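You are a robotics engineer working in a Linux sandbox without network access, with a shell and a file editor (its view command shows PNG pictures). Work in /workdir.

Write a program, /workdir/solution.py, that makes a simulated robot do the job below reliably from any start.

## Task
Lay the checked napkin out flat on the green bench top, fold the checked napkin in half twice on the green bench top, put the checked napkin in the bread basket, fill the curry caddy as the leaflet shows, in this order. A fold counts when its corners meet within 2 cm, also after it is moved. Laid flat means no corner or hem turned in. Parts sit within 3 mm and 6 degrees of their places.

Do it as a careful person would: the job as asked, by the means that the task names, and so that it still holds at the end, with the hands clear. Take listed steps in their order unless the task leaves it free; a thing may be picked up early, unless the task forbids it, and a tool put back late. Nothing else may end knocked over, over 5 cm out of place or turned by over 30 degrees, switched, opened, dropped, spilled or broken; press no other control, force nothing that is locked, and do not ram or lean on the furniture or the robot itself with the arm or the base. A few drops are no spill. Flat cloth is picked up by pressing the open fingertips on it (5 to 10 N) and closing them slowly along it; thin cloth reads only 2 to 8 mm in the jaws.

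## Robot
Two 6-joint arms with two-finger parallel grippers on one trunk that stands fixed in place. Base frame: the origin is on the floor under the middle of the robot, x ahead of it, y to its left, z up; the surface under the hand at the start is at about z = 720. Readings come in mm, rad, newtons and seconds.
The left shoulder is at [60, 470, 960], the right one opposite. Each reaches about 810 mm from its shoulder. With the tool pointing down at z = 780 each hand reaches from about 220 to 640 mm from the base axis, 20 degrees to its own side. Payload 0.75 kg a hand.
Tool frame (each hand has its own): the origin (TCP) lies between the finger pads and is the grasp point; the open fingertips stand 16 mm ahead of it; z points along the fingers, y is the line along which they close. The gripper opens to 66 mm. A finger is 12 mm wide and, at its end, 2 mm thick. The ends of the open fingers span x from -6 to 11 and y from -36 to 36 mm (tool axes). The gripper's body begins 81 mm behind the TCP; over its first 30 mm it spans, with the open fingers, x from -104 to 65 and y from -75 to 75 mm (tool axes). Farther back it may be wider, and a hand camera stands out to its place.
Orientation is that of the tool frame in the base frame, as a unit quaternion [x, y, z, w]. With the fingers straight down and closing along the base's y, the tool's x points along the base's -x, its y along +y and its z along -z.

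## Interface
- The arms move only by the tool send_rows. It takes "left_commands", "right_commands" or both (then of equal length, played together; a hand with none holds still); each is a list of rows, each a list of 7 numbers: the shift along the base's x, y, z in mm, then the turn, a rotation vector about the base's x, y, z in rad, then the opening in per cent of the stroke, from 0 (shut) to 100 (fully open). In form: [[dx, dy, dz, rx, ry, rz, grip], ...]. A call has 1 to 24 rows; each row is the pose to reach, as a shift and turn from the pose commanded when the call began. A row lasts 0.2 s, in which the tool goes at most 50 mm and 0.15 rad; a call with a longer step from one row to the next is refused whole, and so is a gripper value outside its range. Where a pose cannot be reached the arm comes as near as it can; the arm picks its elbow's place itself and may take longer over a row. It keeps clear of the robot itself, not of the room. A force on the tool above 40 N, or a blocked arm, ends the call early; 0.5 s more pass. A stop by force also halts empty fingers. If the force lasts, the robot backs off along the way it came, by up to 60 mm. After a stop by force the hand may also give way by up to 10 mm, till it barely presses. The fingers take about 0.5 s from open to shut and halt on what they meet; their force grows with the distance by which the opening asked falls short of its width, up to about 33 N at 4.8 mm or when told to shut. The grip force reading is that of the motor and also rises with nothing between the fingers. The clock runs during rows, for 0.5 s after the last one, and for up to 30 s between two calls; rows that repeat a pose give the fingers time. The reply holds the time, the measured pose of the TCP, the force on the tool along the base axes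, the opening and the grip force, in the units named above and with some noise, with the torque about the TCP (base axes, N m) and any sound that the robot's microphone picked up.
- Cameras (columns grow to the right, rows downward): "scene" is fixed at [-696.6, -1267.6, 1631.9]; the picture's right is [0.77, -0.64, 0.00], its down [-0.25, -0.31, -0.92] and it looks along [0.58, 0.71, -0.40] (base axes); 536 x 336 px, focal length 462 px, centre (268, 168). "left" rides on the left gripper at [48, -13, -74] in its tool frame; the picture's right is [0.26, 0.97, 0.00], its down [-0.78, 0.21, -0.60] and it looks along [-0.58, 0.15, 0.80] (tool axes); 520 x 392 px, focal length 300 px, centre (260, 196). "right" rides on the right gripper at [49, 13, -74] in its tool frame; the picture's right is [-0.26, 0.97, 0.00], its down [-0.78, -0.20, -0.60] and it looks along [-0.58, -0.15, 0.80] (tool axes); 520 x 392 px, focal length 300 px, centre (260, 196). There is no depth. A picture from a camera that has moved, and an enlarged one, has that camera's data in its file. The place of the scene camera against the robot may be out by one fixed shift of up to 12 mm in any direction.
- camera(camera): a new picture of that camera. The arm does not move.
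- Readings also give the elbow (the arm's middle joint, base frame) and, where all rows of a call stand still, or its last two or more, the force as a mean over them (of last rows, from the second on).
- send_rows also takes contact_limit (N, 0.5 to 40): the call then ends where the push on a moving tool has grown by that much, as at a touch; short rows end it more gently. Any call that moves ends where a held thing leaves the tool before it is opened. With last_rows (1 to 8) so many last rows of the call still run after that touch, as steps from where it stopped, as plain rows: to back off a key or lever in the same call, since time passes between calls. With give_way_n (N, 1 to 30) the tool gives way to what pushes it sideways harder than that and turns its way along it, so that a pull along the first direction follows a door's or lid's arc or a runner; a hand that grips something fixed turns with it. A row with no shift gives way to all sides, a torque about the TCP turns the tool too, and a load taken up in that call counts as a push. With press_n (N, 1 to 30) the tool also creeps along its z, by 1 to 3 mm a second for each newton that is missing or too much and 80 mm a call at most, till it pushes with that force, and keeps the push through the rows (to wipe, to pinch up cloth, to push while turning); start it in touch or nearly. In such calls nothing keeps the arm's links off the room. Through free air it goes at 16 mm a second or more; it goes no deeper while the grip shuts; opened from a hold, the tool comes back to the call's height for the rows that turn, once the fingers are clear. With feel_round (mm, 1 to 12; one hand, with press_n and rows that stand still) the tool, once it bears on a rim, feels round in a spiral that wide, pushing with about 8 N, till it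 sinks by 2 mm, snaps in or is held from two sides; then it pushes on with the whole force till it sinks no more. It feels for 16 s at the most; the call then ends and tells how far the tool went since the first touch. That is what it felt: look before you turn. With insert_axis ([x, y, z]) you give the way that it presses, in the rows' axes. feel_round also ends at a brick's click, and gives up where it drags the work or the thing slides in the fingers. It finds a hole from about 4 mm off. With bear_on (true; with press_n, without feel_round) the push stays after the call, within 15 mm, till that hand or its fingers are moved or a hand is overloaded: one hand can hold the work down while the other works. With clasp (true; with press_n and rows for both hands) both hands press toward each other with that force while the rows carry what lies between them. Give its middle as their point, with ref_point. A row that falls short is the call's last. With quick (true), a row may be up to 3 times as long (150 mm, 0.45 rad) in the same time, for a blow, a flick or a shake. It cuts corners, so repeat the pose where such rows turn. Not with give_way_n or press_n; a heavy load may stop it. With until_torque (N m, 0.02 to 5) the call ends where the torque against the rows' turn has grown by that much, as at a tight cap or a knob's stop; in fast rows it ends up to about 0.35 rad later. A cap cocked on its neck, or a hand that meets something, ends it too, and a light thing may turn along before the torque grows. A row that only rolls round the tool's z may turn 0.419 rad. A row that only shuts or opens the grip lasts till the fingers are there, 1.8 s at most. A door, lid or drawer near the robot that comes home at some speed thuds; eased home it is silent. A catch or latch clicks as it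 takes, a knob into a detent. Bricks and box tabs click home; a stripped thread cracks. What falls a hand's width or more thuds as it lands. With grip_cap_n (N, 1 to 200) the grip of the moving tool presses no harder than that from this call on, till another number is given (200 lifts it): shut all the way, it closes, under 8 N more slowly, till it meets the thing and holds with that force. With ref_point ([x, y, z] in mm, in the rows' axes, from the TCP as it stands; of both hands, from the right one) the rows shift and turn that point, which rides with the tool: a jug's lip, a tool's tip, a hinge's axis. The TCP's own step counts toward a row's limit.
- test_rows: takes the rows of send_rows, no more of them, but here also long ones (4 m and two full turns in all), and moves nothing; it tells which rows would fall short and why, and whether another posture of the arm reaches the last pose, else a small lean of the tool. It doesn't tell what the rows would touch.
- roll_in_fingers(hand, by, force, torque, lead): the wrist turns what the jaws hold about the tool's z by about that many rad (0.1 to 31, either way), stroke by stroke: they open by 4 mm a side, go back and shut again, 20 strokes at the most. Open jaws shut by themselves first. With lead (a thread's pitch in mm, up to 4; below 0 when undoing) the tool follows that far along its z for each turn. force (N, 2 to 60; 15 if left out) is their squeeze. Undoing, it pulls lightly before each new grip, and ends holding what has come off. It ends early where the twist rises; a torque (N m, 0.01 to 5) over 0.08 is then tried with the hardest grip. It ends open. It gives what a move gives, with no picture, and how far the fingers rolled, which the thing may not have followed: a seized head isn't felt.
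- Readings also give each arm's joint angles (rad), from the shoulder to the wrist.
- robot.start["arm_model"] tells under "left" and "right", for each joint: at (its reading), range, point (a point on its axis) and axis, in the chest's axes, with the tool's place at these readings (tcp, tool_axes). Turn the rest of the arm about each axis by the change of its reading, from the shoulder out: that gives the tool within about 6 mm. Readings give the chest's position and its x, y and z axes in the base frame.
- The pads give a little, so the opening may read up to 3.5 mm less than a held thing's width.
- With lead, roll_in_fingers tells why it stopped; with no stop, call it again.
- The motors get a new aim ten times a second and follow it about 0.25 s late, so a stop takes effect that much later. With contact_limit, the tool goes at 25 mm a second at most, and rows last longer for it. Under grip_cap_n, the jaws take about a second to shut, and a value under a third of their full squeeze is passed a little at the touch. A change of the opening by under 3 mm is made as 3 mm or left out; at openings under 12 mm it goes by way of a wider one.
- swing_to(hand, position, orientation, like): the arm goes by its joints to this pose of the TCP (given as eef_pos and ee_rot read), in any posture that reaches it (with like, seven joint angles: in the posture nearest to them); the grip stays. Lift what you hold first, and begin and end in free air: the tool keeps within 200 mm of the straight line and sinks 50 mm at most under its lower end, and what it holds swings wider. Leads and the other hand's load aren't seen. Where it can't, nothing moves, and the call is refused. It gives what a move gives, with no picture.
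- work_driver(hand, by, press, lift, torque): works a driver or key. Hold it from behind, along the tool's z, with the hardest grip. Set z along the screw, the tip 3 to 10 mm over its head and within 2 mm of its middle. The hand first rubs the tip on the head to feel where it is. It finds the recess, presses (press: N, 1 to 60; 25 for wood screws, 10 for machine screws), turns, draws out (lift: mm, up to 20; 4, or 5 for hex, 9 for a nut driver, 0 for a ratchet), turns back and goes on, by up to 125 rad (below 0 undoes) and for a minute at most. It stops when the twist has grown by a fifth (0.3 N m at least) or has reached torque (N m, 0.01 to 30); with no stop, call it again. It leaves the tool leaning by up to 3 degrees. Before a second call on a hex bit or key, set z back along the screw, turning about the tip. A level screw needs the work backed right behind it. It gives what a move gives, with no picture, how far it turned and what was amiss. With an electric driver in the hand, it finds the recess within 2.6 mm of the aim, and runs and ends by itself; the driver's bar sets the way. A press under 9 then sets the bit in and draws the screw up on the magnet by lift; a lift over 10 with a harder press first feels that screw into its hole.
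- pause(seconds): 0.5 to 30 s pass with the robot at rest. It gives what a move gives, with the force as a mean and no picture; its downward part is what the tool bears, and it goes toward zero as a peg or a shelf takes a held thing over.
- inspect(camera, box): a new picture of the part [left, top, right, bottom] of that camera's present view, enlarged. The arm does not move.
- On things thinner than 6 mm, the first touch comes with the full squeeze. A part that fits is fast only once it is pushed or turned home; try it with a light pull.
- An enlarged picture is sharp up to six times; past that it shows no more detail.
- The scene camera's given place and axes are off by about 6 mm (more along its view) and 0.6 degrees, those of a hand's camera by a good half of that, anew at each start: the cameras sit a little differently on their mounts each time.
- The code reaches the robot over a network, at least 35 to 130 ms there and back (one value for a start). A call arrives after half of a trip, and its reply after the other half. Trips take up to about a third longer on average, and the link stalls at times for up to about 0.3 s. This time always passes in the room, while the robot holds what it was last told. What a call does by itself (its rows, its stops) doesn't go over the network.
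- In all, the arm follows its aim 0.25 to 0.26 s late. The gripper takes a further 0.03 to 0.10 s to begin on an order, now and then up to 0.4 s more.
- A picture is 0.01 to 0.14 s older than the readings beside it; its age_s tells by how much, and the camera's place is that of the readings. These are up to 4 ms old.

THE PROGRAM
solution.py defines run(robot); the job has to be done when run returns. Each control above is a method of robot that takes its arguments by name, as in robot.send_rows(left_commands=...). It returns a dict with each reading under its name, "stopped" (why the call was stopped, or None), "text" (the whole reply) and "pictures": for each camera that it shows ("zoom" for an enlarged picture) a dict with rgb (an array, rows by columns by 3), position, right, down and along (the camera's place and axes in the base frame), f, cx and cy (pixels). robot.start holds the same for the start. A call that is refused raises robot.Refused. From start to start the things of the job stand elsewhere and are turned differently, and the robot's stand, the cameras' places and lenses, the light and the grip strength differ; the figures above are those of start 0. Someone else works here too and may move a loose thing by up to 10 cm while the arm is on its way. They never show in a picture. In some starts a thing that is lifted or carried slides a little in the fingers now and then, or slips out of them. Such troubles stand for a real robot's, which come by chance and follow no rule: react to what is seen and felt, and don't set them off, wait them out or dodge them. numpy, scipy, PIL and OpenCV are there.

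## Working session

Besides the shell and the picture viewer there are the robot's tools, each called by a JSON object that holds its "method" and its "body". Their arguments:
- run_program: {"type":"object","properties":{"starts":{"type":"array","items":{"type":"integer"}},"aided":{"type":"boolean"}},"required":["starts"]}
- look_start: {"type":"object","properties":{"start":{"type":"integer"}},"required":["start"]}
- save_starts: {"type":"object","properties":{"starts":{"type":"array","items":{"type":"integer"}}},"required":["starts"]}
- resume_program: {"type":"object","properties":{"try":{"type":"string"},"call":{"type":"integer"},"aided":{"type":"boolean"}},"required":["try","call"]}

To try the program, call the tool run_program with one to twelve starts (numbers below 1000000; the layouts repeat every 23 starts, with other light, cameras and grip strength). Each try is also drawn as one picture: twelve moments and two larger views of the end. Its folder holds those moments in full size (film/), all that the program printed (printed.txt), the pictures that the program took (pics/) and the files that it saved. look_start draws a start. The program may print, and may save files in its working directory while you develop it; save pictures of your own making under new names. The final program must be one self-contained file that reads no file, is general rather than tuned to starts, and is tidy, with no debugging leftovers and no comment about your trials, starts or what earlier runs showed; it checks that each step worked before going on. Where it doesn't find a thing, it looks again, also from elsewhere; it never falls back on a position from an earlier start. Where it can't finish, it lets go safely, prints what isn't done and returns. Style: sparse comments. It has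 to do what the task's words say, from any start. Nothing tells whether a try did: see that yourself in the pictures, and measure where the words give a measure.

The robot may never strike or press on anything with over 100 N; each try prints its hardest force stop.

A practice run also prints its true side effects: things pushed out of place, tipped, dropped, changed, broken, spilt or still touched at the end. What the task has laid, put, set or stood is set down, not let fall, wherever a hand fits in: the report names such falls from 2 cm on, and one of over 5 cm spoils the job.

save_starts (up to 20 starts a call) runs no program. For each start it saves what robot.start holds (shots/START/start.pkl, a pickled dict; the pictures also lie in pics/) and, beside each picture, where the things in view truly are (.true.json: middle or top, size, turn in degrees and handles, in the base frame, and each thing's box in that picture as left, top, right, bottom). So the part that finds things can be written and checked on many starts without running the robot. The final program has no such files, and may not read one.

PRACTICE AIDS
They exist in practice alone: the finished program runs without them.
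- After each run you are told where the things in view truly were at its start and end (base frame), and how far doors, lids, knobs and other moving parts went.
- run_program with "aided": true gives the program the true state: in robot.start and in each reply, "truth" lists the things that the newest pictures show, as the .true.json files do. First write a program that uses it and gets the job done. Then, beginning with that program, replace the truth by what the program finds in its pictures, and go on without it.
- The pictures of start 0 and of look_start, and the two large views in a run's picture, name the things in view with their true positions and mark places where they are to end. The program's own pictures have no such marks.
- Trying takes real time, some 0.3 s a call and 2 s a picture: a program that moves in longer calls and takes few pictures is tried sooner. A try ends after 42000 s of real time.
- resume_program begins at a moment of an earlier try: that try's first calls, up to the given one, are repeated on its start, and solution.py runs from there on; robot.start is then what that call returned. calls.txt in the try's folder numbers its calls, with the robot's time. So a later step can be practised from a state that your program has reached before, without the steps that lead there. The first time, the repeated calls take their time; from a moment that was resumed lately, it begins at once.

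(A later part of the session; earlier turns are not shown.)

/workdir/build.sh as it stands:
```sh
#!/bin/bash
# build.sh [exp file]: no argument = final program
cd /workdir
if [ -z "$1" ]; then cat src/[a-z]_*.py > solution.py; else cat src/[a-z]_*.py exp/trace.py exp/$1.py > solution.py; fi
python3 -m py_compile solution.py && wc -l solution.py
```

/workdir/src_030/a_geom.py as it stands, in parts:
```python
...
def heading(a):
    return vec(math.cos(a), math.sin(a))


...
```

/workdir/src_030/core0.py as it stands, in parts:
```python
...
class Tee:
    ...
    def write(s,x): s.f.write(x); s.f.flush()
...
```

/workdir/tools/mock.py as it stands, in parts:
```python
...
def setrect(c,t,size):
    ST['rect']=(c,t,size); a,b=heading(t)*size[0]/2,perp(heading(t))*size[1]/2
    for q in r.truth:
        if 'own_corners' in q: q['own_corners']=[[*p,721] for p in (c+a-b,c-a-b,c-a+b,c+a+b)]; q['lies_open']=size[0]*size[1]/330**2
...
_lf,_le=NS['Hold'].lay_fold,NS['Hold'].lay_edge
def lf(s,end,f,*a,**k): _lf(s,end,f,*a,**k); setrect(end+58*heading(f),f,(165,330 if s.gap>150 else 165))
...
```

```bash
cd /workdir && cat exp/t9.py && cat tools/mock.py && cat exp/trace.py
```

```text
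def lower_hem(self,hold):
    show('over'); snap('over'); napkin_truth('over'); scene('over',vec(400,20,760),200)
    C=true3(); low=C[np.argsort(C[:,2])[:2],:2]; low=low[np.argsort(-low[:,1])]
    return low.mean(0),angle(-perp(low[0]-low[1]))
Napkin.lower_hem=lower_hem
_fl=Hold.fling
def fl(self,end,facing,way,path):
    _fl(self,end,facing,way,path); show('flung',self.hands); snap('flung',self.hands); napkin_truth('flung')
Hold.fling=fl
_press=Rig.press
def press(self,hands,force):
    if force==6: snap('low',hands); napkin_truth('low')
    _press(self,hands,force)
Rig.press=press
_le=Hold.lay_edge
def le(self,*a,**k):
    snap('pre',self.hands); napkin_truth('pre'); _le(self,*a,**k)
Hold.lay_edge=le
def body(rig):
    bench=load_state(rig,'/workdir/runs/031_start8/state.pkl')
    parts=Parts(rig,bench); basket=Basket(rig,bench); nap=Napkin(rig,bench,parts,basket)
    cloth=nap.look()
    nap.first_fold(cloth); cloth=nap.look(); print('BASE',G['spy'].n)
    C=true3(); d=sorted(norm(C[i]-C[i-1]) for i in range(4))
    if d[1]>35: return
    rig.home(['left']); nap.second_fold(cloth); cloth=nap.look(vec(390,-50)); print('BASE',G['spy'].n)
    if cloth.area>.33: return
    rig.home(['left']); nap.stow(cloth); basket.find(); napkin_truth('end')
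# dry run of solution.py against a kinematic stand-in (catches crashes, refusals, unreachable rows)
import sys,os,runpy,copy
sys.path.insert(0,'/workdir/tools')
from dev import *
S=int(sys.argv[1]); d=f'/tmp/mock_start{S}'; os.makedirs(d,exist_ok=True); os.chdir(d)
L=pickle.load(open(f'/workdir/runs/006_start{S}/log.pkl','rb')); cal=pickle.load(open('/workdir/cal006.pkl','rb'))[S]
arms={h:Arm(h) for h in HANDS}
for h in HANDS: arms[h].x=cal[h]
srcs=[(View(arms[p['cam']],p),p) for p in L if p['cam']!='scene' and p['f']<301]
class Robot:
    class Refused(Exception): pass
    def __init__(s):
        s.start=pickle.load(open(f'/workdir/shots/{S}/start.pkl','rb'))
        s.truth=copy.deepcopy(L[-1]['truth']); T={}
        for p in L:
            for t in p['truth'] or []: T[t['name']]=copy.deepcopy(t)
        s.truth=list(T.values()); s.start['truth']=s.truth
        s.cmd={h:(np.array(s.start[h+'_eef_pos'],float),tool(0)) for h in HANDS}; s.g={h:66. for h in HANDS}; s.t=0; s.shut=0; s.cap=0; s.w=46
        if os.environ.get('FLAT'):
            for t in s.truth:
                if 'own_corners' in t: t['own_corners']=[[590,-128,721],[269,-121,721],[270,207,721],[584,189,721]]
    def reply(s,text=''):
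        r=dict(time_s=s.t,stopped=None,text=text,truth=s.truth,pictures={})
        for h in HANDS:
            r.update({h+'_eef_pos':list(s.cmd[h][0]),h+'_ee_rot':list(Rotation.from_matrix(s.cmd[h][1]).as_quat()),h+'_force':[0,0,0],h+'_mean force':[0,0,0],h+'_moment':[0,0,0],h+'_opening':max(s.width(h),s.g[h]),h+'_grasp_force':33.})
        return r
    def width(s,h): return 2. if not s.cap or s.cap>100 else 8. if h=='right' else s.w
    def send_rows(s,**k):
        s.cap=k.get('grip_cap_n',s.cap)
        if k.get('grip_cap_n')==30: s.w=46. if s.g['left']>50 else 13.
        for h in HANDS:
            rows=k.get(h+'_commands')
            if rows is None: continue
            R=np.array(rows,float); assert 1<=len(R)<=24 and R.shape[1]==7 and np.isfinite(R).all()
            D=np.diff(np.vstack([np.zeros(6),R[:,:6]]),axis=0); m=3 if k.get('quick') else 1
            assert np.linalg.norm(D[:,:3],axis=1).max()<=50*m and np.linalg.norm(D[:,3:],axis=1).max()<=.15*m+.002 and R[:,6].min()>=0 and R[:,6].max()<=100,R
            p0,r0=s.cmd[h]
            for row in R:
                p,r=p0+row[:3],rot(row[3:6])@r0
                q=ik(h,p,r)
                if (q<LOW+.02).any() or (q>HIGH-.02).any() or q[2]<.33 or q[4]<.2: print('MOCK near limit',h,p,ik(h,p,r),NS['STACK'][-2:],[f.name for f in __import__('traceback').extract_stack()[-9:-4]],file=sys.stderr)
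            if k.get('press_n'): p=p.copy(); p[2]=736
            s.cmd[h]=p,r; s.g[h]=R[-1,6]*.66; n=len(R)
        s.t+=n*.2+.5
        return s.reply()
    def pause(s,seconds): s.t+=seconds; return s.reply()
    def camera(s,camera): return s.inspect(camera,None)
    def inspect(s,camera,box):
        if camera=='scene': return dict(pictures={'scene':s.start['pictures']['scene']},truth=s.truth,stopped=None,text='')
        h=camera; p,r=s.cmd[h]; m=arms[h].mount; c=r@m[1]
        z=1 if box is None else 520/(box[2]-box[0]); b=box or [0,0]
        pic=dict(position=p+r@m[0],right=c[:,0],down=c[:,1],along=c[:,2],f=300.2*z,cx=(260-b[0])*z,cy=(196-b[1])*z,rgb=np.zeros((392,520,3),np.uint8))
        v=View(arms[h],pic); uv=np.dstack(np.meshgrid(np.arange(520.),np.arange(392.))); xy=v.onto(uv,8)
        w,q=min(srcs,key=lambda a:norm(a[0].p-v.p)+600*norm(a[0].r[:,2]-v.r[:,2]) if norm(a[0].p-v.p)<30 else 1000+norm(a[0].onto(vec(260,150))-xy[150,260])-a[0].p[2]*.7+900)
        pic['rgb']=np.asarray(q['rgb']) if norm(w.p-v.p)<25 and box is None else sample(np.asarray(q['rgb']),w.pixels(xy,8)).astype(np.uint8)
        return dict(pictures={h if box is None else 'zoom':pic},truth=s.truth,stopped=None,text='')
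r=Robot(); NS={}; exec(compile(open('/workdir/solution.py').read(),'solution.py','exec'),NS)
def tolerant(cls,name):
    f=getattr(NS[cls],name)
    def w(*a,**k):
        try: return f(*a,**k)
        except NS['Failed'] as e: print('MOCK ignores',e)
    setattr(NS[cls],name,w)
for c in (('Basket','slide'),('Parts','seat'),('Parts','move_aside'))[:3]: tolerant(*c)
ST=dict(rect=(vec(425,35),0.02,(330,330)) if os.environ.get('FLAT') else None)
def setrect(c,t,size):
    ST['rect']=(c,t,size); a,b=heading(t)*size[0]/2,perp(heading(t))*size[1]/2
    for q in r.truth:
        if 'own_corners' in q: q['own_corners']=[[*p,721] for p in (c+a-b,c-a-b,c-a+b,c+a+b)]; q['lies_open']=size[0]*size[1]/330**2
class Fake:
    def __init__(s):
        g=np.dstack(np.meshgrid(np.arange(0,900.),np.arange(-600,700.))); c,t,size=ST['rect']; u=(g-c)@rz(t)[:2,:2]+np.array(size)/2
        s.m=((u>0)&(u<size)).all(2); s.a=s.m*(.2+.45*(((u-5)%35.4)<17.7).sum(2)); s.free=np.ones(s.m.shape)
    def pixels(s,xy,h=0): return np.asarray(xy)-(0,-600)
    def onto(s,uv,h=0): return uv+(0,-600)
    def mask(s,k): return s.m
_ci=NS['Cloth'].__init__
NS['Cloth'].__init__=lambda s,views,*a,**k:_ci(s,[Fake()] if ST['rect'] else views,*a,**k)
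_lf,_le=NS['Hold'].lay_fold,NS['Hold'].lay_edge
def lf(s,end,f,*a,**k): _lf(s,end,f,*a,**k); setrect(end+58*heading(f),f,(165,330 if s.gap>150 else 165))
def le(s,end,f,way,*a,**k):
    _le(s,end,f,way,*a,**k)
    if s.turned: setrect(end+16*heading(f),f,(165,165))
    else: setrect(end-way*88*heading(f),f,(330,330))
NS['Hold'].lay_fold,NS['Hold'].lay_edge=lf,le
_sl=NS['Basket'].slide
def sl(s,goal,*a,**k): _sl(s,goal,*a,**k); s.bench.basket=goal
NS['Basket'].slide=sl
NS['run'](r); print('mock time',r.t,file=sys.stderr)

import sys, os, pickle, time
START = int(os.getcwd().split('start')[-1].split('_')[0]) if 'start' in os.getcwd() else -1
class Tee:
    def __init__(s): s.f=open('log.txt','w')
    def write(s,x): s.f.write(x); s.f.flush()
    def flush(s): pass
np.set_printoptions(precision=1,suppress=True,linewidth=250)
STACK=[]
class Spy:
    def __init__(s,robot): s.r=robot; s.start=robot.start; s.Refused=robot.Refused; s.log=[]; s.n=0; s.tag=''; s.truth=robot.start.get('truth'); s.t=robot.start.get('time_s',0); s.T={}; s.fmax=0; s.times=[]; s.t0=time.time()
    def __getattr__(s,name):
        def call(**k):
            if s.t>G.get('limit',1e9): G['limit']=1e9; raise TimeUp
            t0=time.time(); r=getattr(s.r,name)(**k); s.n+=1; s.last=r
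            s.times.append((s.n,name,'.'.join(STACK[-2:]),r.get('time_s',s.t)-s.t,time.time()-t0)); s.t=r.get('time_s',s.t)
            if r.get('truth'): s.truth=r['truth']; s.T.update({t['name']:t for t in s.truth})
            for p in (r.get('pictures') or {}).values():
                p=dict(p); rgb=p.pop('rgb'); p['jpg']=cv2.imencode('.png',np.asarray(rgb,np.uint8))[1]
                p.update(cam=k.get('camera'),truth=r.get('truth'),tag=s.tag or '.'.join(STACK[-2:]),n=s.n,t=s.t); s.log.append(p)
            if name=='send_rows':
                extra=[l[:260] for l in r['text'].split('\n') if l and not l.startswith(('time_s','left_','right_','chest','left joints','right joints','stops so far','head pan'))]
                if extra: print('   ! call',s.n,'t=%.1f'%s.t,'.'.join(STACK[-2:]),extra)
            return r
        return call
G={}
def brief(x):
    if isinstance(x,Cloth): return 'Cloth(%.2f)'%x.area
    if isinstance(x,dict): return '{'+' '.join(f'{brief(k)}:{brief(v)}' for k,v in x.items())+'}'
    if isinstance(x,(tuple,list)): return '('+' '.join(map(brief,x))+')'
    if isinstance(x,(float,np.floating)): return '%.2f'%x
    if isinstance(x,np.ndarray): return str(x) if x.size<5 else 'M'
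    return str(x) if isinstance(x,(str,int,bool,np.bool_,type(None))) else '_'
def traced(cls,name,after=None,quiet=False):
    f=getattr(cls,name)
    def w(self,*a,**k):
        spy=G['spy']; STACK.append(name); n0=spy.n; r='EXC'
        try: r=f(self,*a,**k); return r
        finally:
            if not quiet: print(' '*len(STACK)+f'{name} #{n0}-{spy.n} t={spy.t:.0f}',brief(a)[:150],'->',brief(r)[:200])
            if after: after(self,a,r)
            STACK.pop()
    setattr(cls,name,w)
def napkin_truth(tag=''):
    for t in G['spy'].truth or []:
        if 'own_corners' in t:
            C=np.array(t['own_corners'],float); d=lambda i,j:int(norm(C[i]-C[j]))
            print('NAP',tag,'#%d'%G['spy'].n,(C-vec(0,0,720)).astype(int).tolist(),t['lies_open'],'top',t['top_z']-720,'sides',[d(i,i-3) for i in range(4)],'diag',d(0,2),d(1,3))
def scene(tag,c=None,r=260):
    spy=G['spy']; old,spy.tag=spy.tag,tag
    if 'scene' not in G: G['scene']=spy.start.get('pictures',{}).get('scene') or spy.camera(camera='scene')['pictures']['scene']
    p=G['scene']; X=(vec(400,30,860) if c is None else c)-p['position']; z=X@p['along']; u=p['cx']+p['f']*(X@p['right'])/z; v=p['cy']+p['f']*(X@p['down'])/z; k=p['f']*r/z
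    spy.inspect(camera='scene',box=[int(x) for x in (max(0,u-k*1.33),max(0,v-k),min(536,u+k*1.33),min(336,v+k))]); spy.tag=old; napkin_truth(tag)
def snap(tag,hands=HANDS):
    spy=G['spy']; old,spy.tag=spy.tag,tag
    for h in hands: spy.camera(camera=h)
    spy.tag=old
def show(tag,hands=HANDS):
    g=G['rig']; print('   ',tag,*[f"{h[0]} {g.pose(h)[0]-vec(0,0,720)} F{np.array(g.read.get(h+'_mean force',g.read[h+'_force']))} o{g.opening(h)}" for h in hands])
def part_truth(key):
    for n,t in G['spy'].T.items():
        w=n.split()
        if (w[-1],w[0])==tuple(key): return np.r_[t['centre'][:2],t['centre'][2]-720]
def save_state():
    g=G['rig']; pickle.dump(dict(x={h:g.arms[h].x for h in HANDS},bench=dict(G['bench'].__dict__,cloth=None) if 'bench' in G else None,extra=G.get('extra')),open('state.pkl','wb'))
def load_state(rig,path):
    S=pickle.load(open(path,'rb')); b=Bench.__new__(Bench); b.__dict__=S['bench']
    for h in HANDS: rig.arms[h].x=S['x'][h]
    G['bench']=b; G['extra']=S.get('extra'); return b
def run(robot):
    sys.stdout=Tee(); G['spy']=Spy(robot); G['rig']=rig=Rig(G['spy'])
    try: body(rig)
    except Exception:
        import traceback; traceback.print_exc(file=sys.stdout); print('EXCEPTION',file=sys.stderr)
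    save_state(); pickle.dump(G['spy'].log,open('log.pkl','wb')); pickle.dump(G['spy'].times,open('times.pkl','wb')); print('END t=%.0f real %.0f'%(G['spy'].t,time.time()-G['spy'].t0))
traced(Parts,'spot',lambda s,a,r:None if r is None or isinstance(r,str) or part_truth(a[0]) is None else print('      vs truth',r-vec(0,0,720)-part_truth(a[0])))
for n in ('search','pick','move_aside','seat','aim','sits','park','find_caddy','set_down'): traced(Parts,n)
for n in ('find','slide'): traced(Basket,n)
traced(Napkin,'look',lambda s,a,r:(napkin_truth('look'),None if isinstance(r,str) else print('     seen',r.corners().round().astype(int).tolist(),'box',np.linalg.norm(r.sides(),axis=1),'gaps',r.distance(r.box()))))
for n in ('pull','make_room','spread','first_fold','second_fold','stow','drop'): traced(Napkin,n)
traced(Hold,'pinch',lambda s,a,r:(print('     spots',brief(s.spots),'leans',brief(s.leans),'floor',brief(s.floor)),show('up',s.hands),snap('up',s.hands),napkin_truth('up')),quiet=True)
traced(Hold,'stretch',lambda s,a,r:(print('     gap %.0f'%s.gap),scene('hang')),quiet=True)
traced(Rig,'press',lambda s,a,r:show('touch',a[0]),quiet=True)
class TimeUp(Exception): pass
def caddy_truth():
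    for n,t in G['spy'].T.items():
        if n.endswith('caddy'): return {c:np.array(t['centre'][:2])+(k-1)*72*heading(math.radians(t['yaw'])) for k,c in enumerate(COLOURS)}
traced(Cloth,'weave_shift')
def true_corners():
    return np.array([t['own_corners'] for t in G['spy'].truth if 'own_corners' in t][0],float)[:,:2]
def true3():
    return np.array([t['own_corners'] for t in G['spy'].truth if 'own_corners' in t][0],float)
def true_open():
    return [t['lies_open'] for t in G['spy'].truth if 'own_corners' in t][0]
_lay=Hold.lay_fold
def lay(self,*a):
    scene('hang2'); _lay(self,*a)
Hold.lay_fold=lay
```

```bash
cd /workdir && python3 - <<'E'
import re
s=open('tools/mock.py').read()
old=s[s.index("def lf(s,end"):s.index("NS['Hold'].lay_fold,NS['Hold'].lay_edge=lf,le")]
new='''def lf(s,end,f,*a,**k): _lf(s,end,f,*a,**k); setrect(end-58*heading(f),f,(165,165))
def le(s,end,f,way,*a,**k):
    _le(s,end,f,way,*a,**k)
    if len(s.hands)==1: setrect(end-20*heading(f),f,(165,165))
    elif k.get('reach',1)<1: setrect(end+25*heading(f),f,(165,330))
    else: setrect(end-way*88*heading(f),f,(330,330))
'''
s=s.replace(old,new); open('tools/mock.py','w').write(s)
E
./build.sh t9 && FLAT=1 python3 tools/mock.py 8; tail -40 /tmp/mock_start8/log.txt | cut -c1-220
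```

```text
1754 solution.py
 look #0-3 t=2 () -> Cloth(0.99)
NAP look #3 [[590, -128, 1], [269, -121, 1], [270, 207, 1], [584, 189, 1]] 0.28 top 64.0 sides [321, 328, 314, 317] diag 463 441
     seen [[257, 195], [265, -133], [593, -125], [585, 203]] box [332. 332.] gaps [4.3 4.3 4.3 4.3]
   weave_shift #7-7 t=7 (_ [299.1 153.8] 0.02) -> [ 11.5 -10. ]
   weave_shift #8-8 t=7 (_ [304.  -90.2] 0.02) -> [-16.5  -4.2]
    touch l [301.5 147.8   2.4] F[0 0 0] o60.0 r [ 282.2 -102.6   -2. ] F[0 0 0] o60.0
     spots {left:([299.1 153.8] 0.02) right:([304.  -90.2] 0.02)} leans {left:-0.00 right:-0.00} floor {left:1.44 right:-2.98}
    up l [307.  139.8  55.6] F[0 0 0] o2.0 r [288.1 -93.6  52.4] F[0 0 0] o2.0
NAP up #15 [[590, -128, 1], [269, -121, 1], [270, 207, 1], [584, 189, 1]] 0.28 top 64.0 sides [321, 328, 314, 317] diag 463 441
     gap 329
NAP hang #19 [[590, -128, 1], [269, -121, 1], [270, 207, 1], [584, 189, 1]] 0.28 top 64.0 sides [321, 328, 314, 317] diag 463 441
    flung l [411.5 180.6  61.8] F[0 0 0] o2.0 r [ 409.9 -141.8   57.3] F[0 0 0] o2.0
NAP flung #24 [[590, -128, 1], [269, -121, 1], [270, 207, 1], [584, 189, 1]] 0.28 top 64.0 sides [321, 328, 314, 317] diag 463 441
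    over l [447.  183.2 100.2] F[0 0 0] o2.0 r [ 447.  -143.4   96.1] F[0 0 0] o2.0
NAP over #28 [[590, -128, 1], [269, -121, 1], [270, 207, 1], [584, 189, 1]] 0.28 top 64.0 sides [321, 328, 314, 317] diag 463 441
NAP over #29 [[590, -128, 1], [269, -121, 1], [270, 207, 1], [584, 189, 1]] 0.28 top 64.0 sides [321, 328, 314, 317] diag 463 441
NAP pre #32 [[590, -128, 1], [269, -121, 1], [270, 207, 1], [584, 189, 1]] 0.28 top 64.0 sides [321, 328, 314, 317] diag 463 441
NAP low #35 [[590, -128, 1], [269, -121, 1], [270, 207, 1], [584, 189, 1]] 0.28 top 64.0 sides [321, 328, 314, 317] diag 463 441
    touch l [263.8 -56.5   3.1] F[0 0 0] o2.0 r [ 537.4 -121.    -3. ] F[0 0 0] o2.0
 first_fold #3-38 t=38 (Cloth(0.99)) -> None
 look #38-42 t=41 () -> Cloth(0.50)
NAP look #42 [[598, 37, 1], [594, -127, 1], [264, -120, 1], [268, 44, 1]] 0.5 top 64.0 sides [165, 330, 165, 330] diag 368 368
     seen [[265, -119], [593, -127], [597, 35], [271, 45]] box [167. 332.] gaps [4.2 4.4 5.3 4.6]
BASE 42
END t=41 real 2MOCK near limit right [ 482.8 -104.1  827.5] [ 0.7  1.2  0.3  0.2  1.8 -1.4] ['first_fold'] ['body', 'w', 'first_fold', 'carry', 'move']
MOCK near limit right [ 483.9 -100.5  824. ] [ 0.7  1.2  0.3  0.2  1.8 -1.5] ['first_fold'] ['body', 'w', 'first_fold', 'carry', 'move']
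MOCK near limit right [484.4 -97.7 821. ] [ 0.7  1.2  0.3  0.1  1.8 -1.6] ['first_fold'] ['body', 'w', 'first_fold', 'carry', 'move']
MOCK near limit right [485.3 -94.9 818. ] [ 0.7  1.2  0.3  0.1  1.8 -1.7] ['first_fold'] ['body', 'w', 'first_fold', 'carry', 'move']
MOCK near limit right [486.5 -92.  815.1] [ 0.7  1.2  0.3  0.1  1.8 -1.8] ['first_fold'] ['body', 'w', 'first_fold', 'carry', 'move']
MOCK near limit right [488.1 -89.  812.3] [ 0.7  1.2  0.3  0.1  1.7 -1.9] ['first_fold'] ['body', 'w', 'first_fold', 'carry', 'move']
MOCK near limit right [489.9 -86.  809.7] [ 0.7  1.2  0.3  0.1  1.7 -2. ] ['first_fold'] ['body', 'w', 'first_fold', 'carry', 'move']
MOCK near limit right [492.  -82.9 807.1] [ 0.7  1.2  0.3  0.1  1.7 -2.1] ['first_fold'] ['body', 'w', 'first_fold', 'carry', 'move']
MOCK near limit right [494.2 -79.8 804.6] [ 0.7  1.2  0.3  0.1  1.7 -2.2] ['first_fold'] ['body', 'w', 'first_fold', 'carry', 'move']
MOCK near limit right [496.7 -76.6 802.1] [ 0.7  1.2  0.3  0.1  1.7 -2.3] ['first_fold'] ['body', 'w', 'first_fold', 'carry', 'move']
MOCK near limit right [499.2 -73.3 799.8] [ 0.7  1.2  0.3  0.1  1.6 -2.4] ['first_fold'] ['body', 'w', 'first_fold', 'carry', 'move']
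MOCK near limit right [507.  -82.5 793.9] [ 0.7  1.3  0.2  0.1  1.7 -2.4] ['first_fold'] ['le', 'le', 'lay_edge', 'carry', 'move']
MOCK near limit right [511.3 -85.4 788. ] [ 0.7  1.3  0.2  0.1  1.7 -2.4] ['first_fold'] ['le', 'le', 'lay_edge', 'carry', 'move']
MOCK near limit right [514.2 -89.  782.5] [ 0.7  1.3  0.2  0.1  1.7 -2.5] ['first_fold'] ['le', 'le', 'lay_edge', 'carry', 'move']
MOCK near limit right [517.  -92.6 777.3] [ 0.7  1.3  0.2  0.1  1.6 -2.5] ['first_fold'] ['le', 'le', 'lay_edge', 'carry', 'move']
MOCK near limit right [519.5 -96.1 772.3] [ 0.7  1.3  0.2  0.1  1.6 -2.5] ['first_fold'] ['le', 'le', 'lay_edge', 'carry', 'move']
MOCK near limit right [521.9 -99.4 767.6] [ 0.7  1.4  0.2  0.1  1.6 -2.5] ['first_fold'] ['le', 'le', 'lay_edge', 'carry', 'move']
MOCK near limit right [ 526.5 -105.2  760.2] [ 0.6  1.4  0.2  0.1  1.6 -2.5] ['first_fold'] ['le', 'le', 'lay_edge', 'carry', 'move']
MOCK near limit right [ 530.9 -111.2  752.6] [ 0.6  1.4  0.2  0.1  1.6 -2.5] ['first_fold'] ['le', 'le', 'lay_edge', 'carry', 'move']
MOCK near limit right [ 532.3 -113.1  751. ] [ 0.6  1.4  0.2  0.1  1.6 -2.5] ['first_fold'] ['le', 'le', 'lay_edge', 'carry', 'move']
MOCK near limit right [ 533.7 -115.1  749.4] [ 0.6  1.4  0.2  0.1  1.6 -2.5] ['first_fold'] ['le', 'le', 'lay_edge', 'carry', 'move']
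MOCK near limit right [ 535.1 -117.   747.7] [ 0.6  1.4  0.2  0.1  1.6 -2.5] ['first_fold'] ['le', 'le', 'lay_edge', 'carry', 'move']
MOCK near limit right [ 536.5 -119.   746.1] [ 0.6  1.4  0.2  0.1  1.6 -2.5] ['first_fold'] ['le', 'le', 'lay_edge', 'carry', 'move']
MOCK near limit right [ 537.9 -121.1  744.4] [ 0.6  1.4  0.2  0.1  1.6 -2.5] ['first_fold'] ['le', 'le', 'lay_edge', 'carry', 'move']
MOCK near limit right [ 537.9 -121.1  744.4] [ 0.6  1.4  0.2  0.1  1.6 -2.5] ['first_fold', 'press'] ['le', 'le', 'lay_edge', 'press', 'w']
MOCK near limit right [ 537.3 -121.5  744.4] [ 0.6  1.4  0.2  0.1  1.6 -2.5] ['first_fold', 'press'] ['le', 'le', 'lay_edge', 'press', 'w']
MOCK near limit right [ 536.3 -122.3  744.4] [ 0.6  1.4  0.2  0.1  1.6 -2.5] ['first_fold', 'press'] ['le', 'le', 'lay_edge', 'press', 'w']
MOCK near limit right [ 535.4 -122.9  744.4] [ 0.6  1.4  0.3  0.1  1.6 -2.5] ['first_fold', 'press'] ['le', 'le', 'lay_edge', 'press', 'w']
MOCK near limit right [ 534.6 -123.5  744.4] [ 0.6  1.4  0.3  0.1  1.6 -2.5] ['first_fold', 'press'] ['le', 'le', 'lay_edge', 'press', 'w']
MOCK near limit right [ 533.8 -124.1  744.4] [ 0.6  1.4  0.3  0.1  1.6 -2.5] ['first_fold', 'press'] ['le', 'le', 'lay_edge', 'press', 'w']
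MOCK near limit left [262.6 -77.1 736. ] [ 1.2  1.2  0.6 -0.   1.4  1.1] ['first_fold'] ['body', 'w', 'first_fold', 'le', 'le']
MOCK near limit left [262.6 -77.1 736. ] [ 1.2  1.2  0.6 -0.   1.4  1.1] ['first_fold'] ['body', 'w', 'first_fold', 'le', 'le']
MOCK near limit left [262.6 -77.1 736. ] [ 1.2  1.2  0.6 -0.   1.4  1.1] ['first_fold'] ['body', 'w', 'first_fold', 'le', 'le']
MOCK near limit right [ 533.6 -131.1  736. ] [ 0.6  1.3  0.4  0.1  1.5 -2.5] ['first_fold'] ['body', 'w', 'first_fold', 'le', 'le']
MOCK near limit right [ 533.5 -137.1  736. ] [ 0.6  1.3  0.5  0.1  1.5 -2.5] ['first_fold'] ['body', 'w', 'first_fold', 'le', 'le']
MOCK near limit right [ 533.4 -143.1  736. ] [ 0.6  1.2  0.6  0.1  1.4 -2.6] ['first_fold'] ['body', 'w', 'first_fold', 'le', 'le']
MOCK near limit right [ 533.3 -148.1  736. ] [ 0.6  1.2  0.6  0.1  1.4 -2.6] ['first_fold'] ['body', 'w', 'first_fold', 'le', 'le']
MOCK near limit right [ 533.3 -148.1  736. ] [ 0.6  1.2  0.6  0.1  1.4 -2.6] ['first_fold'] ['body', 'w', 'first_fold', 'le', 'le']
MOCK near limit right [ 533.3 -148.1  736. ] [ 0.6  1.2  0.6  0.1  1.4 -2.6] ['first_fold'] ['body', 'w', 'first_fold', 'le', 'le']
MOCK near limit left [263.9 -80.4 742.5] [ 1.2  1.2  0.6 -0.   1.4  1.1] ['first_fold'] ['w', 'first_fold', 'le', 'le', 'lay_edge']
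mock time 41.199999999999996
```

```bash
cd /workdir && cat src/a_geom.py src/c_rig.py
```

```text
"""Lays out and folds the napkin, puts it in the basket, then fills the curry caddy."""
import itertools
import math

import cv2
import numpy as np
from scipy import ndimage
from scipy.optimize import least_squares
from scipy.spatial.transform import Rotation

HANDS = ("left", "right")
SIDE = {"left": -1.0, "right": 1.0}
BENCH = 720.0
TIP = 16.0
UP = np.array([0.0, 0.0, 1.0])


class Failed(Exception):
    pass


# ---------------------------------------------------------------- geometry

def vec(*a):
    return np.array(a, float)


def norm(v):
    return float(np.linalg.norm(v))


def unit(v):
    return np.asarray(v, float) / (norm(v) + 1e-12)


def heading(a):
    return vec(math.cos(a), math.sin(a))


def angle(v):
    return math.atan2(v[1], v[0])


def wrap(a, period=2 * math.pi):
    return (a + period / 2) % period - period / 2


def perp(v):
    return vec(-v[1], v[0])


def above(xy, height=0.0):
    return vec(xy[0], xy[1], BENCH + height)


def rot(v):
    return cv2.Rodrigues(np.asarray(v, float))[0]


def rotvec(m):
    return Rotation.from_matrix(m).as_rotvec()


def rz(a):
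    c, s = math.cos(a), math.sin(a)
    return np.array([[c, -s, 0], [s, c, 0], [0, 0, 1.0]])


def ry(a):
    c, s = math.cos(a), math.sin(a)
    return np.array([[c, 0, s], [0, 1.0, 0], [-s, 0, c]])


def tool(yaw, lean=0.0, toward=None):
    """Fingers down, closing across `yaw`, their tips swung by `lean` toward `toward`."""
    toward = yaw if toward is None else toward
    return rz(toward) @ ry(-lean) @ rz(yaw - toward) @ ry(math.pi)


# ---------------------------------------------------------------- arm model

LOW = vec(-3.054, -1.815, 0.035, -3.054, -1.833, -3.054)
HIGH = vec(3.054, 1.222, 3.107, 3.054, 2.199, 3.054)
UPPER, BEND, FORE, HAND = 305.9, 0.1963, 300.0, 200.0


def shoulder(h):
    return vec(60, -470 * SIDE[h], 960)


def bearing(h, p):
    return angle(np.asarray(p)[:2] - shoulder(h)[:2])


def chain(h, q):
    """Elbow, wrist, TCP, forearm frame, wrist frame and tool frame at joint angles q."""
    s = SIDE[h]
    base = rz(s * q[0])
    fore = base @ ry(q[1] + q[2])
    rolled = fore @ rz(s * q[3])
    r = rolled @ ry(q[4]) @ rz(s * q[5])
    elbow = shoulder(h) + UPPER * (base @ ry(q[1] + BEND))[:, 2]
    wrist = elbow + FORE * fore[:, 2]
    return elbow, wrist, wrist + HAND * r[:, 2], fore, rolled, r


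def ik(h, p, r):
    s = SIDE[h]
    w = p - HAND * r[:, 2] - shoulder(h)
    c = (w @ w - UPPER ** 2 - FORE ** 2) / (2 * UPPER * FORE)
    e = math.acos(max(-1.0, min(1.0, c)))
    up = math.atan2(math.hypot(w[0], w[1]), w[2]) - math.atan2(FORE * math.sin(e), UPPER + FORE * math.cos(e))
    m = (rz(angle(w)) @ ry(up + e)).T @ r
    return vec(s * angle(w), up - BEND, e + BEND, s * math.atan2(m[1, 2], m[0, 2]),
               math.acos(max(-1.0, min(1.0, m[2, 2]))), s * math.atan2(m[2, 1], -m[2, 0]))


def reachable(h, p, r, spare=0.0):
    """Whether the pose is within the joints' ranges, with neither elbow nor wrist stretched straight."""
    q = ik(h, p, r)
    inside = (q > LOW + 0.08).all() and (q < HIGH - 0.08).all() and abs(q[5]) < 2.95 - 2 * spare
    return bool(inside and q[2] > 0.55 and q[4] > 0.3 + spare)


def weight_torques(h, q):
    elbow, wrist, _, fore, rolled, r = chain(h, q)
    s = shoulder(h)
    hand = wrist + 85 * r[:, 2]
    lever = [(0, UP), (0.8 * (elbow - s) / 2 + 0.7 * ((elbow + wrist) / 2 - s) + 0.9 * (hand - s), fore[:, 1]),
             (0.7 * (wrist - elbow) / 2 + 0.9 * (hand - elbow), fore[:, 1]),
             (0.9 * (hand - wrist), SIDE[h] * fore[:, 2]), (0.9 * (hand - wrist), rolled[:, 1])]
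    return vec(0, *[(a[0] * x[1] - a[1] * x[0]) * -0.00981 for a, x in lever[1:]], 0)


# ---------------------------------------------------------------- moving the hands

STROKE = 66.0
DOWN = {"insert_axis": [0, 0, -1]}
STAND_FRONT, STAND_TOP = 172.0, 885.0
HOME = {"left": (vec(340, 380, 900), tool(-0.4), STROKE), "right": (vec(340, -360, 900), tool(0.4), STROKE)}
# how far each joint trails its aim through friction
TRAIL = np.radians([0.33, 0.38, 0.25, 0.3, 0.2, 0.2])
STIFFNESS = vec(218, 218, 218, 115, 115, 115)


class Rig:
    """Moves the fingertips to true poses. A pose is (tip, rotation); openings are in mm."""

    def __init__(self, robot):
        self.robot = robot
        self.read = robot.start
        self.arms = {h: Arm(h) for h in HANDS}
        self.grip = {h: self.opening(h) for h in HANDS}
        self.way = {h: np.zeros(6) for h in HANDS}
        self.braced = {h: np.zeros(6) for h in HANDS}
        self.tint = {h: None for h in HANDS}

    def joints(self, h):
        r = Rotation.from_quat(self.read[h + "_ee_rot"]).as_matrix()
        return ik(h, np.asarray(self.read[h + "_eef_pos"], float), r)

    def pose(self, h):
        p, r = self.arms[h].true(self.joints(h))
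        return p + TIP * r[:, 2], r

    def opening(self, h):
        return self.read[h + "_opening"]

    def look(self, h, box=None):
        reply = self.robot.camera(camera=h) if box is None else self.robot.inspect(camera=h, box=box)
        view = View(self.arms[h], next(iter(reply["pictures"].values())), self.tint[h])
        if box is None:
            self.tint[h] = view.tint
        return view

    def send(self, rows, **options):
        self.read = self.robot.send_rows(**{h + "_commands": r for h, r in rows.items()}, **options)
        for h, r in rows.items():
            self.grip[h] = r[-1][6] * STROKE / 100
        return not self.read["stopped"] and "out of reach" not in self.read["text"]

    def set_grip(self, openings, rows=1, **options):
        """Opens or shuts the hands in place, evenly over so many rows."""
        return self.send({h: [[0.0] * 6 + [float(g)] for g in np.linspace(self.grip[h], to, rows + 1)[1:] * 100 / STROKE]
                          for h, to in openings.items()}, **options)

    def follow(self, paths, **options):
        """Plays a list of (tip, rotation, opening) for each hand, one a row."""
        pace = 3.0 if options.get("quick") else 1.0
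        while any(paths.values()):
            # a call's rows are turns from its first pose, so they must stay under half a turn
            count = min(next((i for i, p in enumerate(path[:24]) if norm(rotvec(p[1] @ path[0][1].T)) > 2.4), 24)
                        for path in paths.values())
            rows = {}
            for h, path in paths.items():
                q = self.joints(h)
                start = chain(h, q + TRAIL * self.way[h])
                rows[h] = []
                last = np.zeros(6)
                for tip, r, opening in path[:count]:
                    to = self.arms[h].reading_for(tip, r)
                    self.way[h] = np.clip(self.way[h] + (to - q) / 0.001, -1, 1)
                    q = to
                    aim = chain(h, q + TRAIL * self.way[h])
                    step = np.r_[aim[2] - start[2], rotvec(aim[5] @ start[5].T)] - last
                    last = last + step / max(1.0, norm(step[:3]) / 49.5 / pace, norm(step[3:]) / 0.148 / pace)
                    rows[h].append([*map(float, last), float(np.clip(opening * 100 / STROKE, 0, 100))])
            if not self.send(rows, **options):
                return False
            paths = {h: path[count:] for h, path in paths.items()}
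        return True

    def swing(self, goals, quick=True):
        """Takes the hands through free air by their joints, easing in and out."""
        ends = {h: (joints_at(h, *self.pose(h)), joints_at(h, *g[:2])) for h, g in goals.items()}
        share = np.linspace(0, 1, 9)
        speed = 0.0
        for h, (a, b) in ends.items():
            poses = [chain(h, a + (b - a) * t) for t in share]
            speed = max(speed, *[8 * max(norm(p[2] - q[2]) / 44, norm(rotvec(p[5] @ q[5].T)) / 0.13)
                                 for p, q in zip(poses, poses[1:])])
        steps = np.r_[0.5, np.ones(int(speed / (2.4 if quick else 1.0))), 0.5, 0.15]
        share = np.cumsum(steps) / steps.sum()
        paths = {h: [(*pose_at(h, a + (b - a) * t), (*goals[h], self.grip[h])[2]) for t in share]
                 for h, (a, b) in ends.items()}
        return self.follow(paths, quick=True)

    def move(self, goals, step=44.0, turn=0.13, **options):
        """Takes each hand through its list of poses; a third item is the opening to reach."""
        paths = {h: [] for h in goals}
        at = {h: (*self.pose(h), self.grip[h]) for h in goals}
        for leg in zip(*goals.values()):
            to = {h: (*g, at[h][2])[:3] for h, g in zip(goals, leg)}
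            spin = {h: rotvec(to[h][1] @ at[h][1].T) for h in goals}
            count = math.ceil(max(max((norm(to[h][0] - at[h][0] - TIP * (to[h][1] - at[h][1])[:, 2])) / step,
                                      norm(spin[h]) / turn, 0.1) for h in goals))
            for h in goals:
                (p0, r0, g0), (p1, _, g1) = at[h], to[h]
                paths[h] += [(p0 + (p1 - p0) * t, rot(spin[h] * t) @ r0, g0 + (g1 - g0) * t)
                             for t in np.arange(1, count + 1) / count]
            at = to
        return self.follow(paths, **options)

    def go(self, h, *poses, **options):
        return self.move({h: poses}, **options)

    def settle(self, h, tip, r, within):
        """Goes to a pose and corrects what the soft joints leave over."""
        for _ in range(3):
            if not self.go(h, (tip, r)):
                return False
            if norm(self.pose(h)[0] - tip) < within:
                break
        return True

    def glide(self, h, tip, r, heights):
        """Comes down to a pose at a slant, in ever shorter steps, so that no joint has to turn back."""
        slant = rz(bearing(h, tip)) @ vec(-0.35, 0.3, 1)
        for height in heights:
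            self.go(h, (tip + height * slant, r))

    def touch(self, hands, force, rows=6):
        """Lowers the fingertips till they press with that force."""
        self.set_grip({h: self.grip[h] for h in hands}, rows, press_n=force, **DOWN)

    def press(self, hands, force):
        """Presses straight down on both fingertips; the aim is turned against the way the soft joints give."""
        rows = {}
        for h in hands:
            q = self.joints(h)
            now = chain(h, q)
            lever = vec(*[chain(h, q + step)[2][2] - now[2][2] for step in np.eye(6) * 0.001])
            aim = chain(h, q - force * lever / STIFFNESS)
            self.braced[h] = brace = np.r_[aim[2] - now[2], rotvec(aim[5] @ now[5].T)]
            rows[h] = [[*(brace * t * vec(1, 1, 0, 1, 1, 1)), self.grip[h] * 100 / STROKE] for t in (0, 0.15, 0.4, 0.6, 0.8, 1)]
        self.send(rows, press_n=force, **DOWN)

    def lift(self, hands, height):
        """Ends a press and goes straight up."""
        before = {h: self.joints(h) for h in hands}
        self.send({h: [[*(vec(0, 0, height * up, 0, 0, 0) - self.braced[h] * t), self.grip[h] * 100 / STROKE]
                       for t, up in ((0.6, 0), (1, 0.2), (1, 0.6), (1, 1))] for h in hands})
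        for h in hands:
            self.way[h] = np.clip((self.joints(h) - before[h]) / 0.001, -1, 1)

    def home(self, hands=HANDS):
        self.rise(HANDS, 125)
        self.part()
        away = {h: HOME[h] for h in hands if norm(self.pose(h)[0] - HOME[h][0]) > 30}
        if away:
            self.swing(away)

    def part(self):
        """Takes the hands away from each other, so that they can swing freely."""
        poses = {h: self.pose(h) for h in HANDS}
        if hands_apart(*poses.values()) < 60:
            self.move({h: [(p + 70 * unit(shoulder(h) - p), r)] for h, (p, r) in poses.items()})

    def rise(self, hands, height):
        poses = {h: self.pose(h) for h in hands}
        low = {h: [(above(p, height), r)] for h, (p, r) in poses.items() if p[2] < BENCH + height - 25}
        if low:
            self.move(low)


# balls that cover a hand: place from the fingertips in tool axes, and radius
BALLS = np.array([[x, y, -120, 30] for x in (-76, -20, 37) for y in (-47, 0, 47)]
                 + [[3, y, z, 22] for y in (-18, 18) for z in (-30, -70)] + [[0, 0, -170, 55], [0, 0, -220, 55]], float)


def joints_at(h, tip, r):
    return ik(h, tip - TIP * r[:, 2], r)


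def pose_at(h, q):
    c = chain(h, q)
    return c[2] + TIP * c[5][:, 2], c[5]


def hand_balls(h, tip, r):
    elbow, wrist = chain(h, joints_at(h, tip, r))[:2]
    forearm = [[*(wrist + (elbow - wrist) * t), 45] for t in (0.25, 0.5, 0.75, 1)]
    return np.vstack([np.c_[tip + BALLS[:, :3] @ r.T, BALLS[:, 3]], forearm])


def hands_apart(left, right):
    a, b = hand_balls("left", *left[:2]), hand_balls("right", *right[:2])
    return float((np.linalg.norm(a[:, None, :3] - b[:, :3], axis=2) - a[:, 3:] - b[:, 3]).min())


def can_reach(h, tip, r, spare=0.0):
    """Whether the joints allow the pose and the hand stays off the robot's own stand."""
    balls = tip + BALLS[:, :3] @ r.T
    off_stand = np.maximum(balls[:, 0] - STAND_FRONT, balls[:, 2] - STAND_TOP) > BALLS[:, 3]
    return bool(off_stand.all()) and reachable(h, tip - TIP * r[:, 2], r, spare)


def viewpoint(h, xy, height, yaws=None, elbow=0.0):
    """A pose from which the camera sees xy between the fingers, as nearly from above as it can."""
    shift, turn = nominal_mount(h)
    ray = turn @ unit(vec(0.07 * SIDE[h], 0, 1))
    toward = bearing(h, xy)
    for back in np.arange(0, 1.3, 0.08):
        eye = above(xy - heading(toward) * back * height, height)
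        for yaw in toward - SIDE[h] * vec(0.6, 1.2, 1.8) if yaws is None else yaws:
            axis = np.cross(tool(yaw) @ ray, unit(above(xy) - eye))
            r = rot(unit(axis) * math.asin(norm(axis))) @ tool(yaw)
            tip = eye - r @ shift + TIP * r[:, 2]
            if can_reach(h, tip, r) and joints_at(h, tip, r)[2] > elbow:
                return tip, r, STROKE
    raise Failed("a place on the bench is out of the cameras' reach")
```

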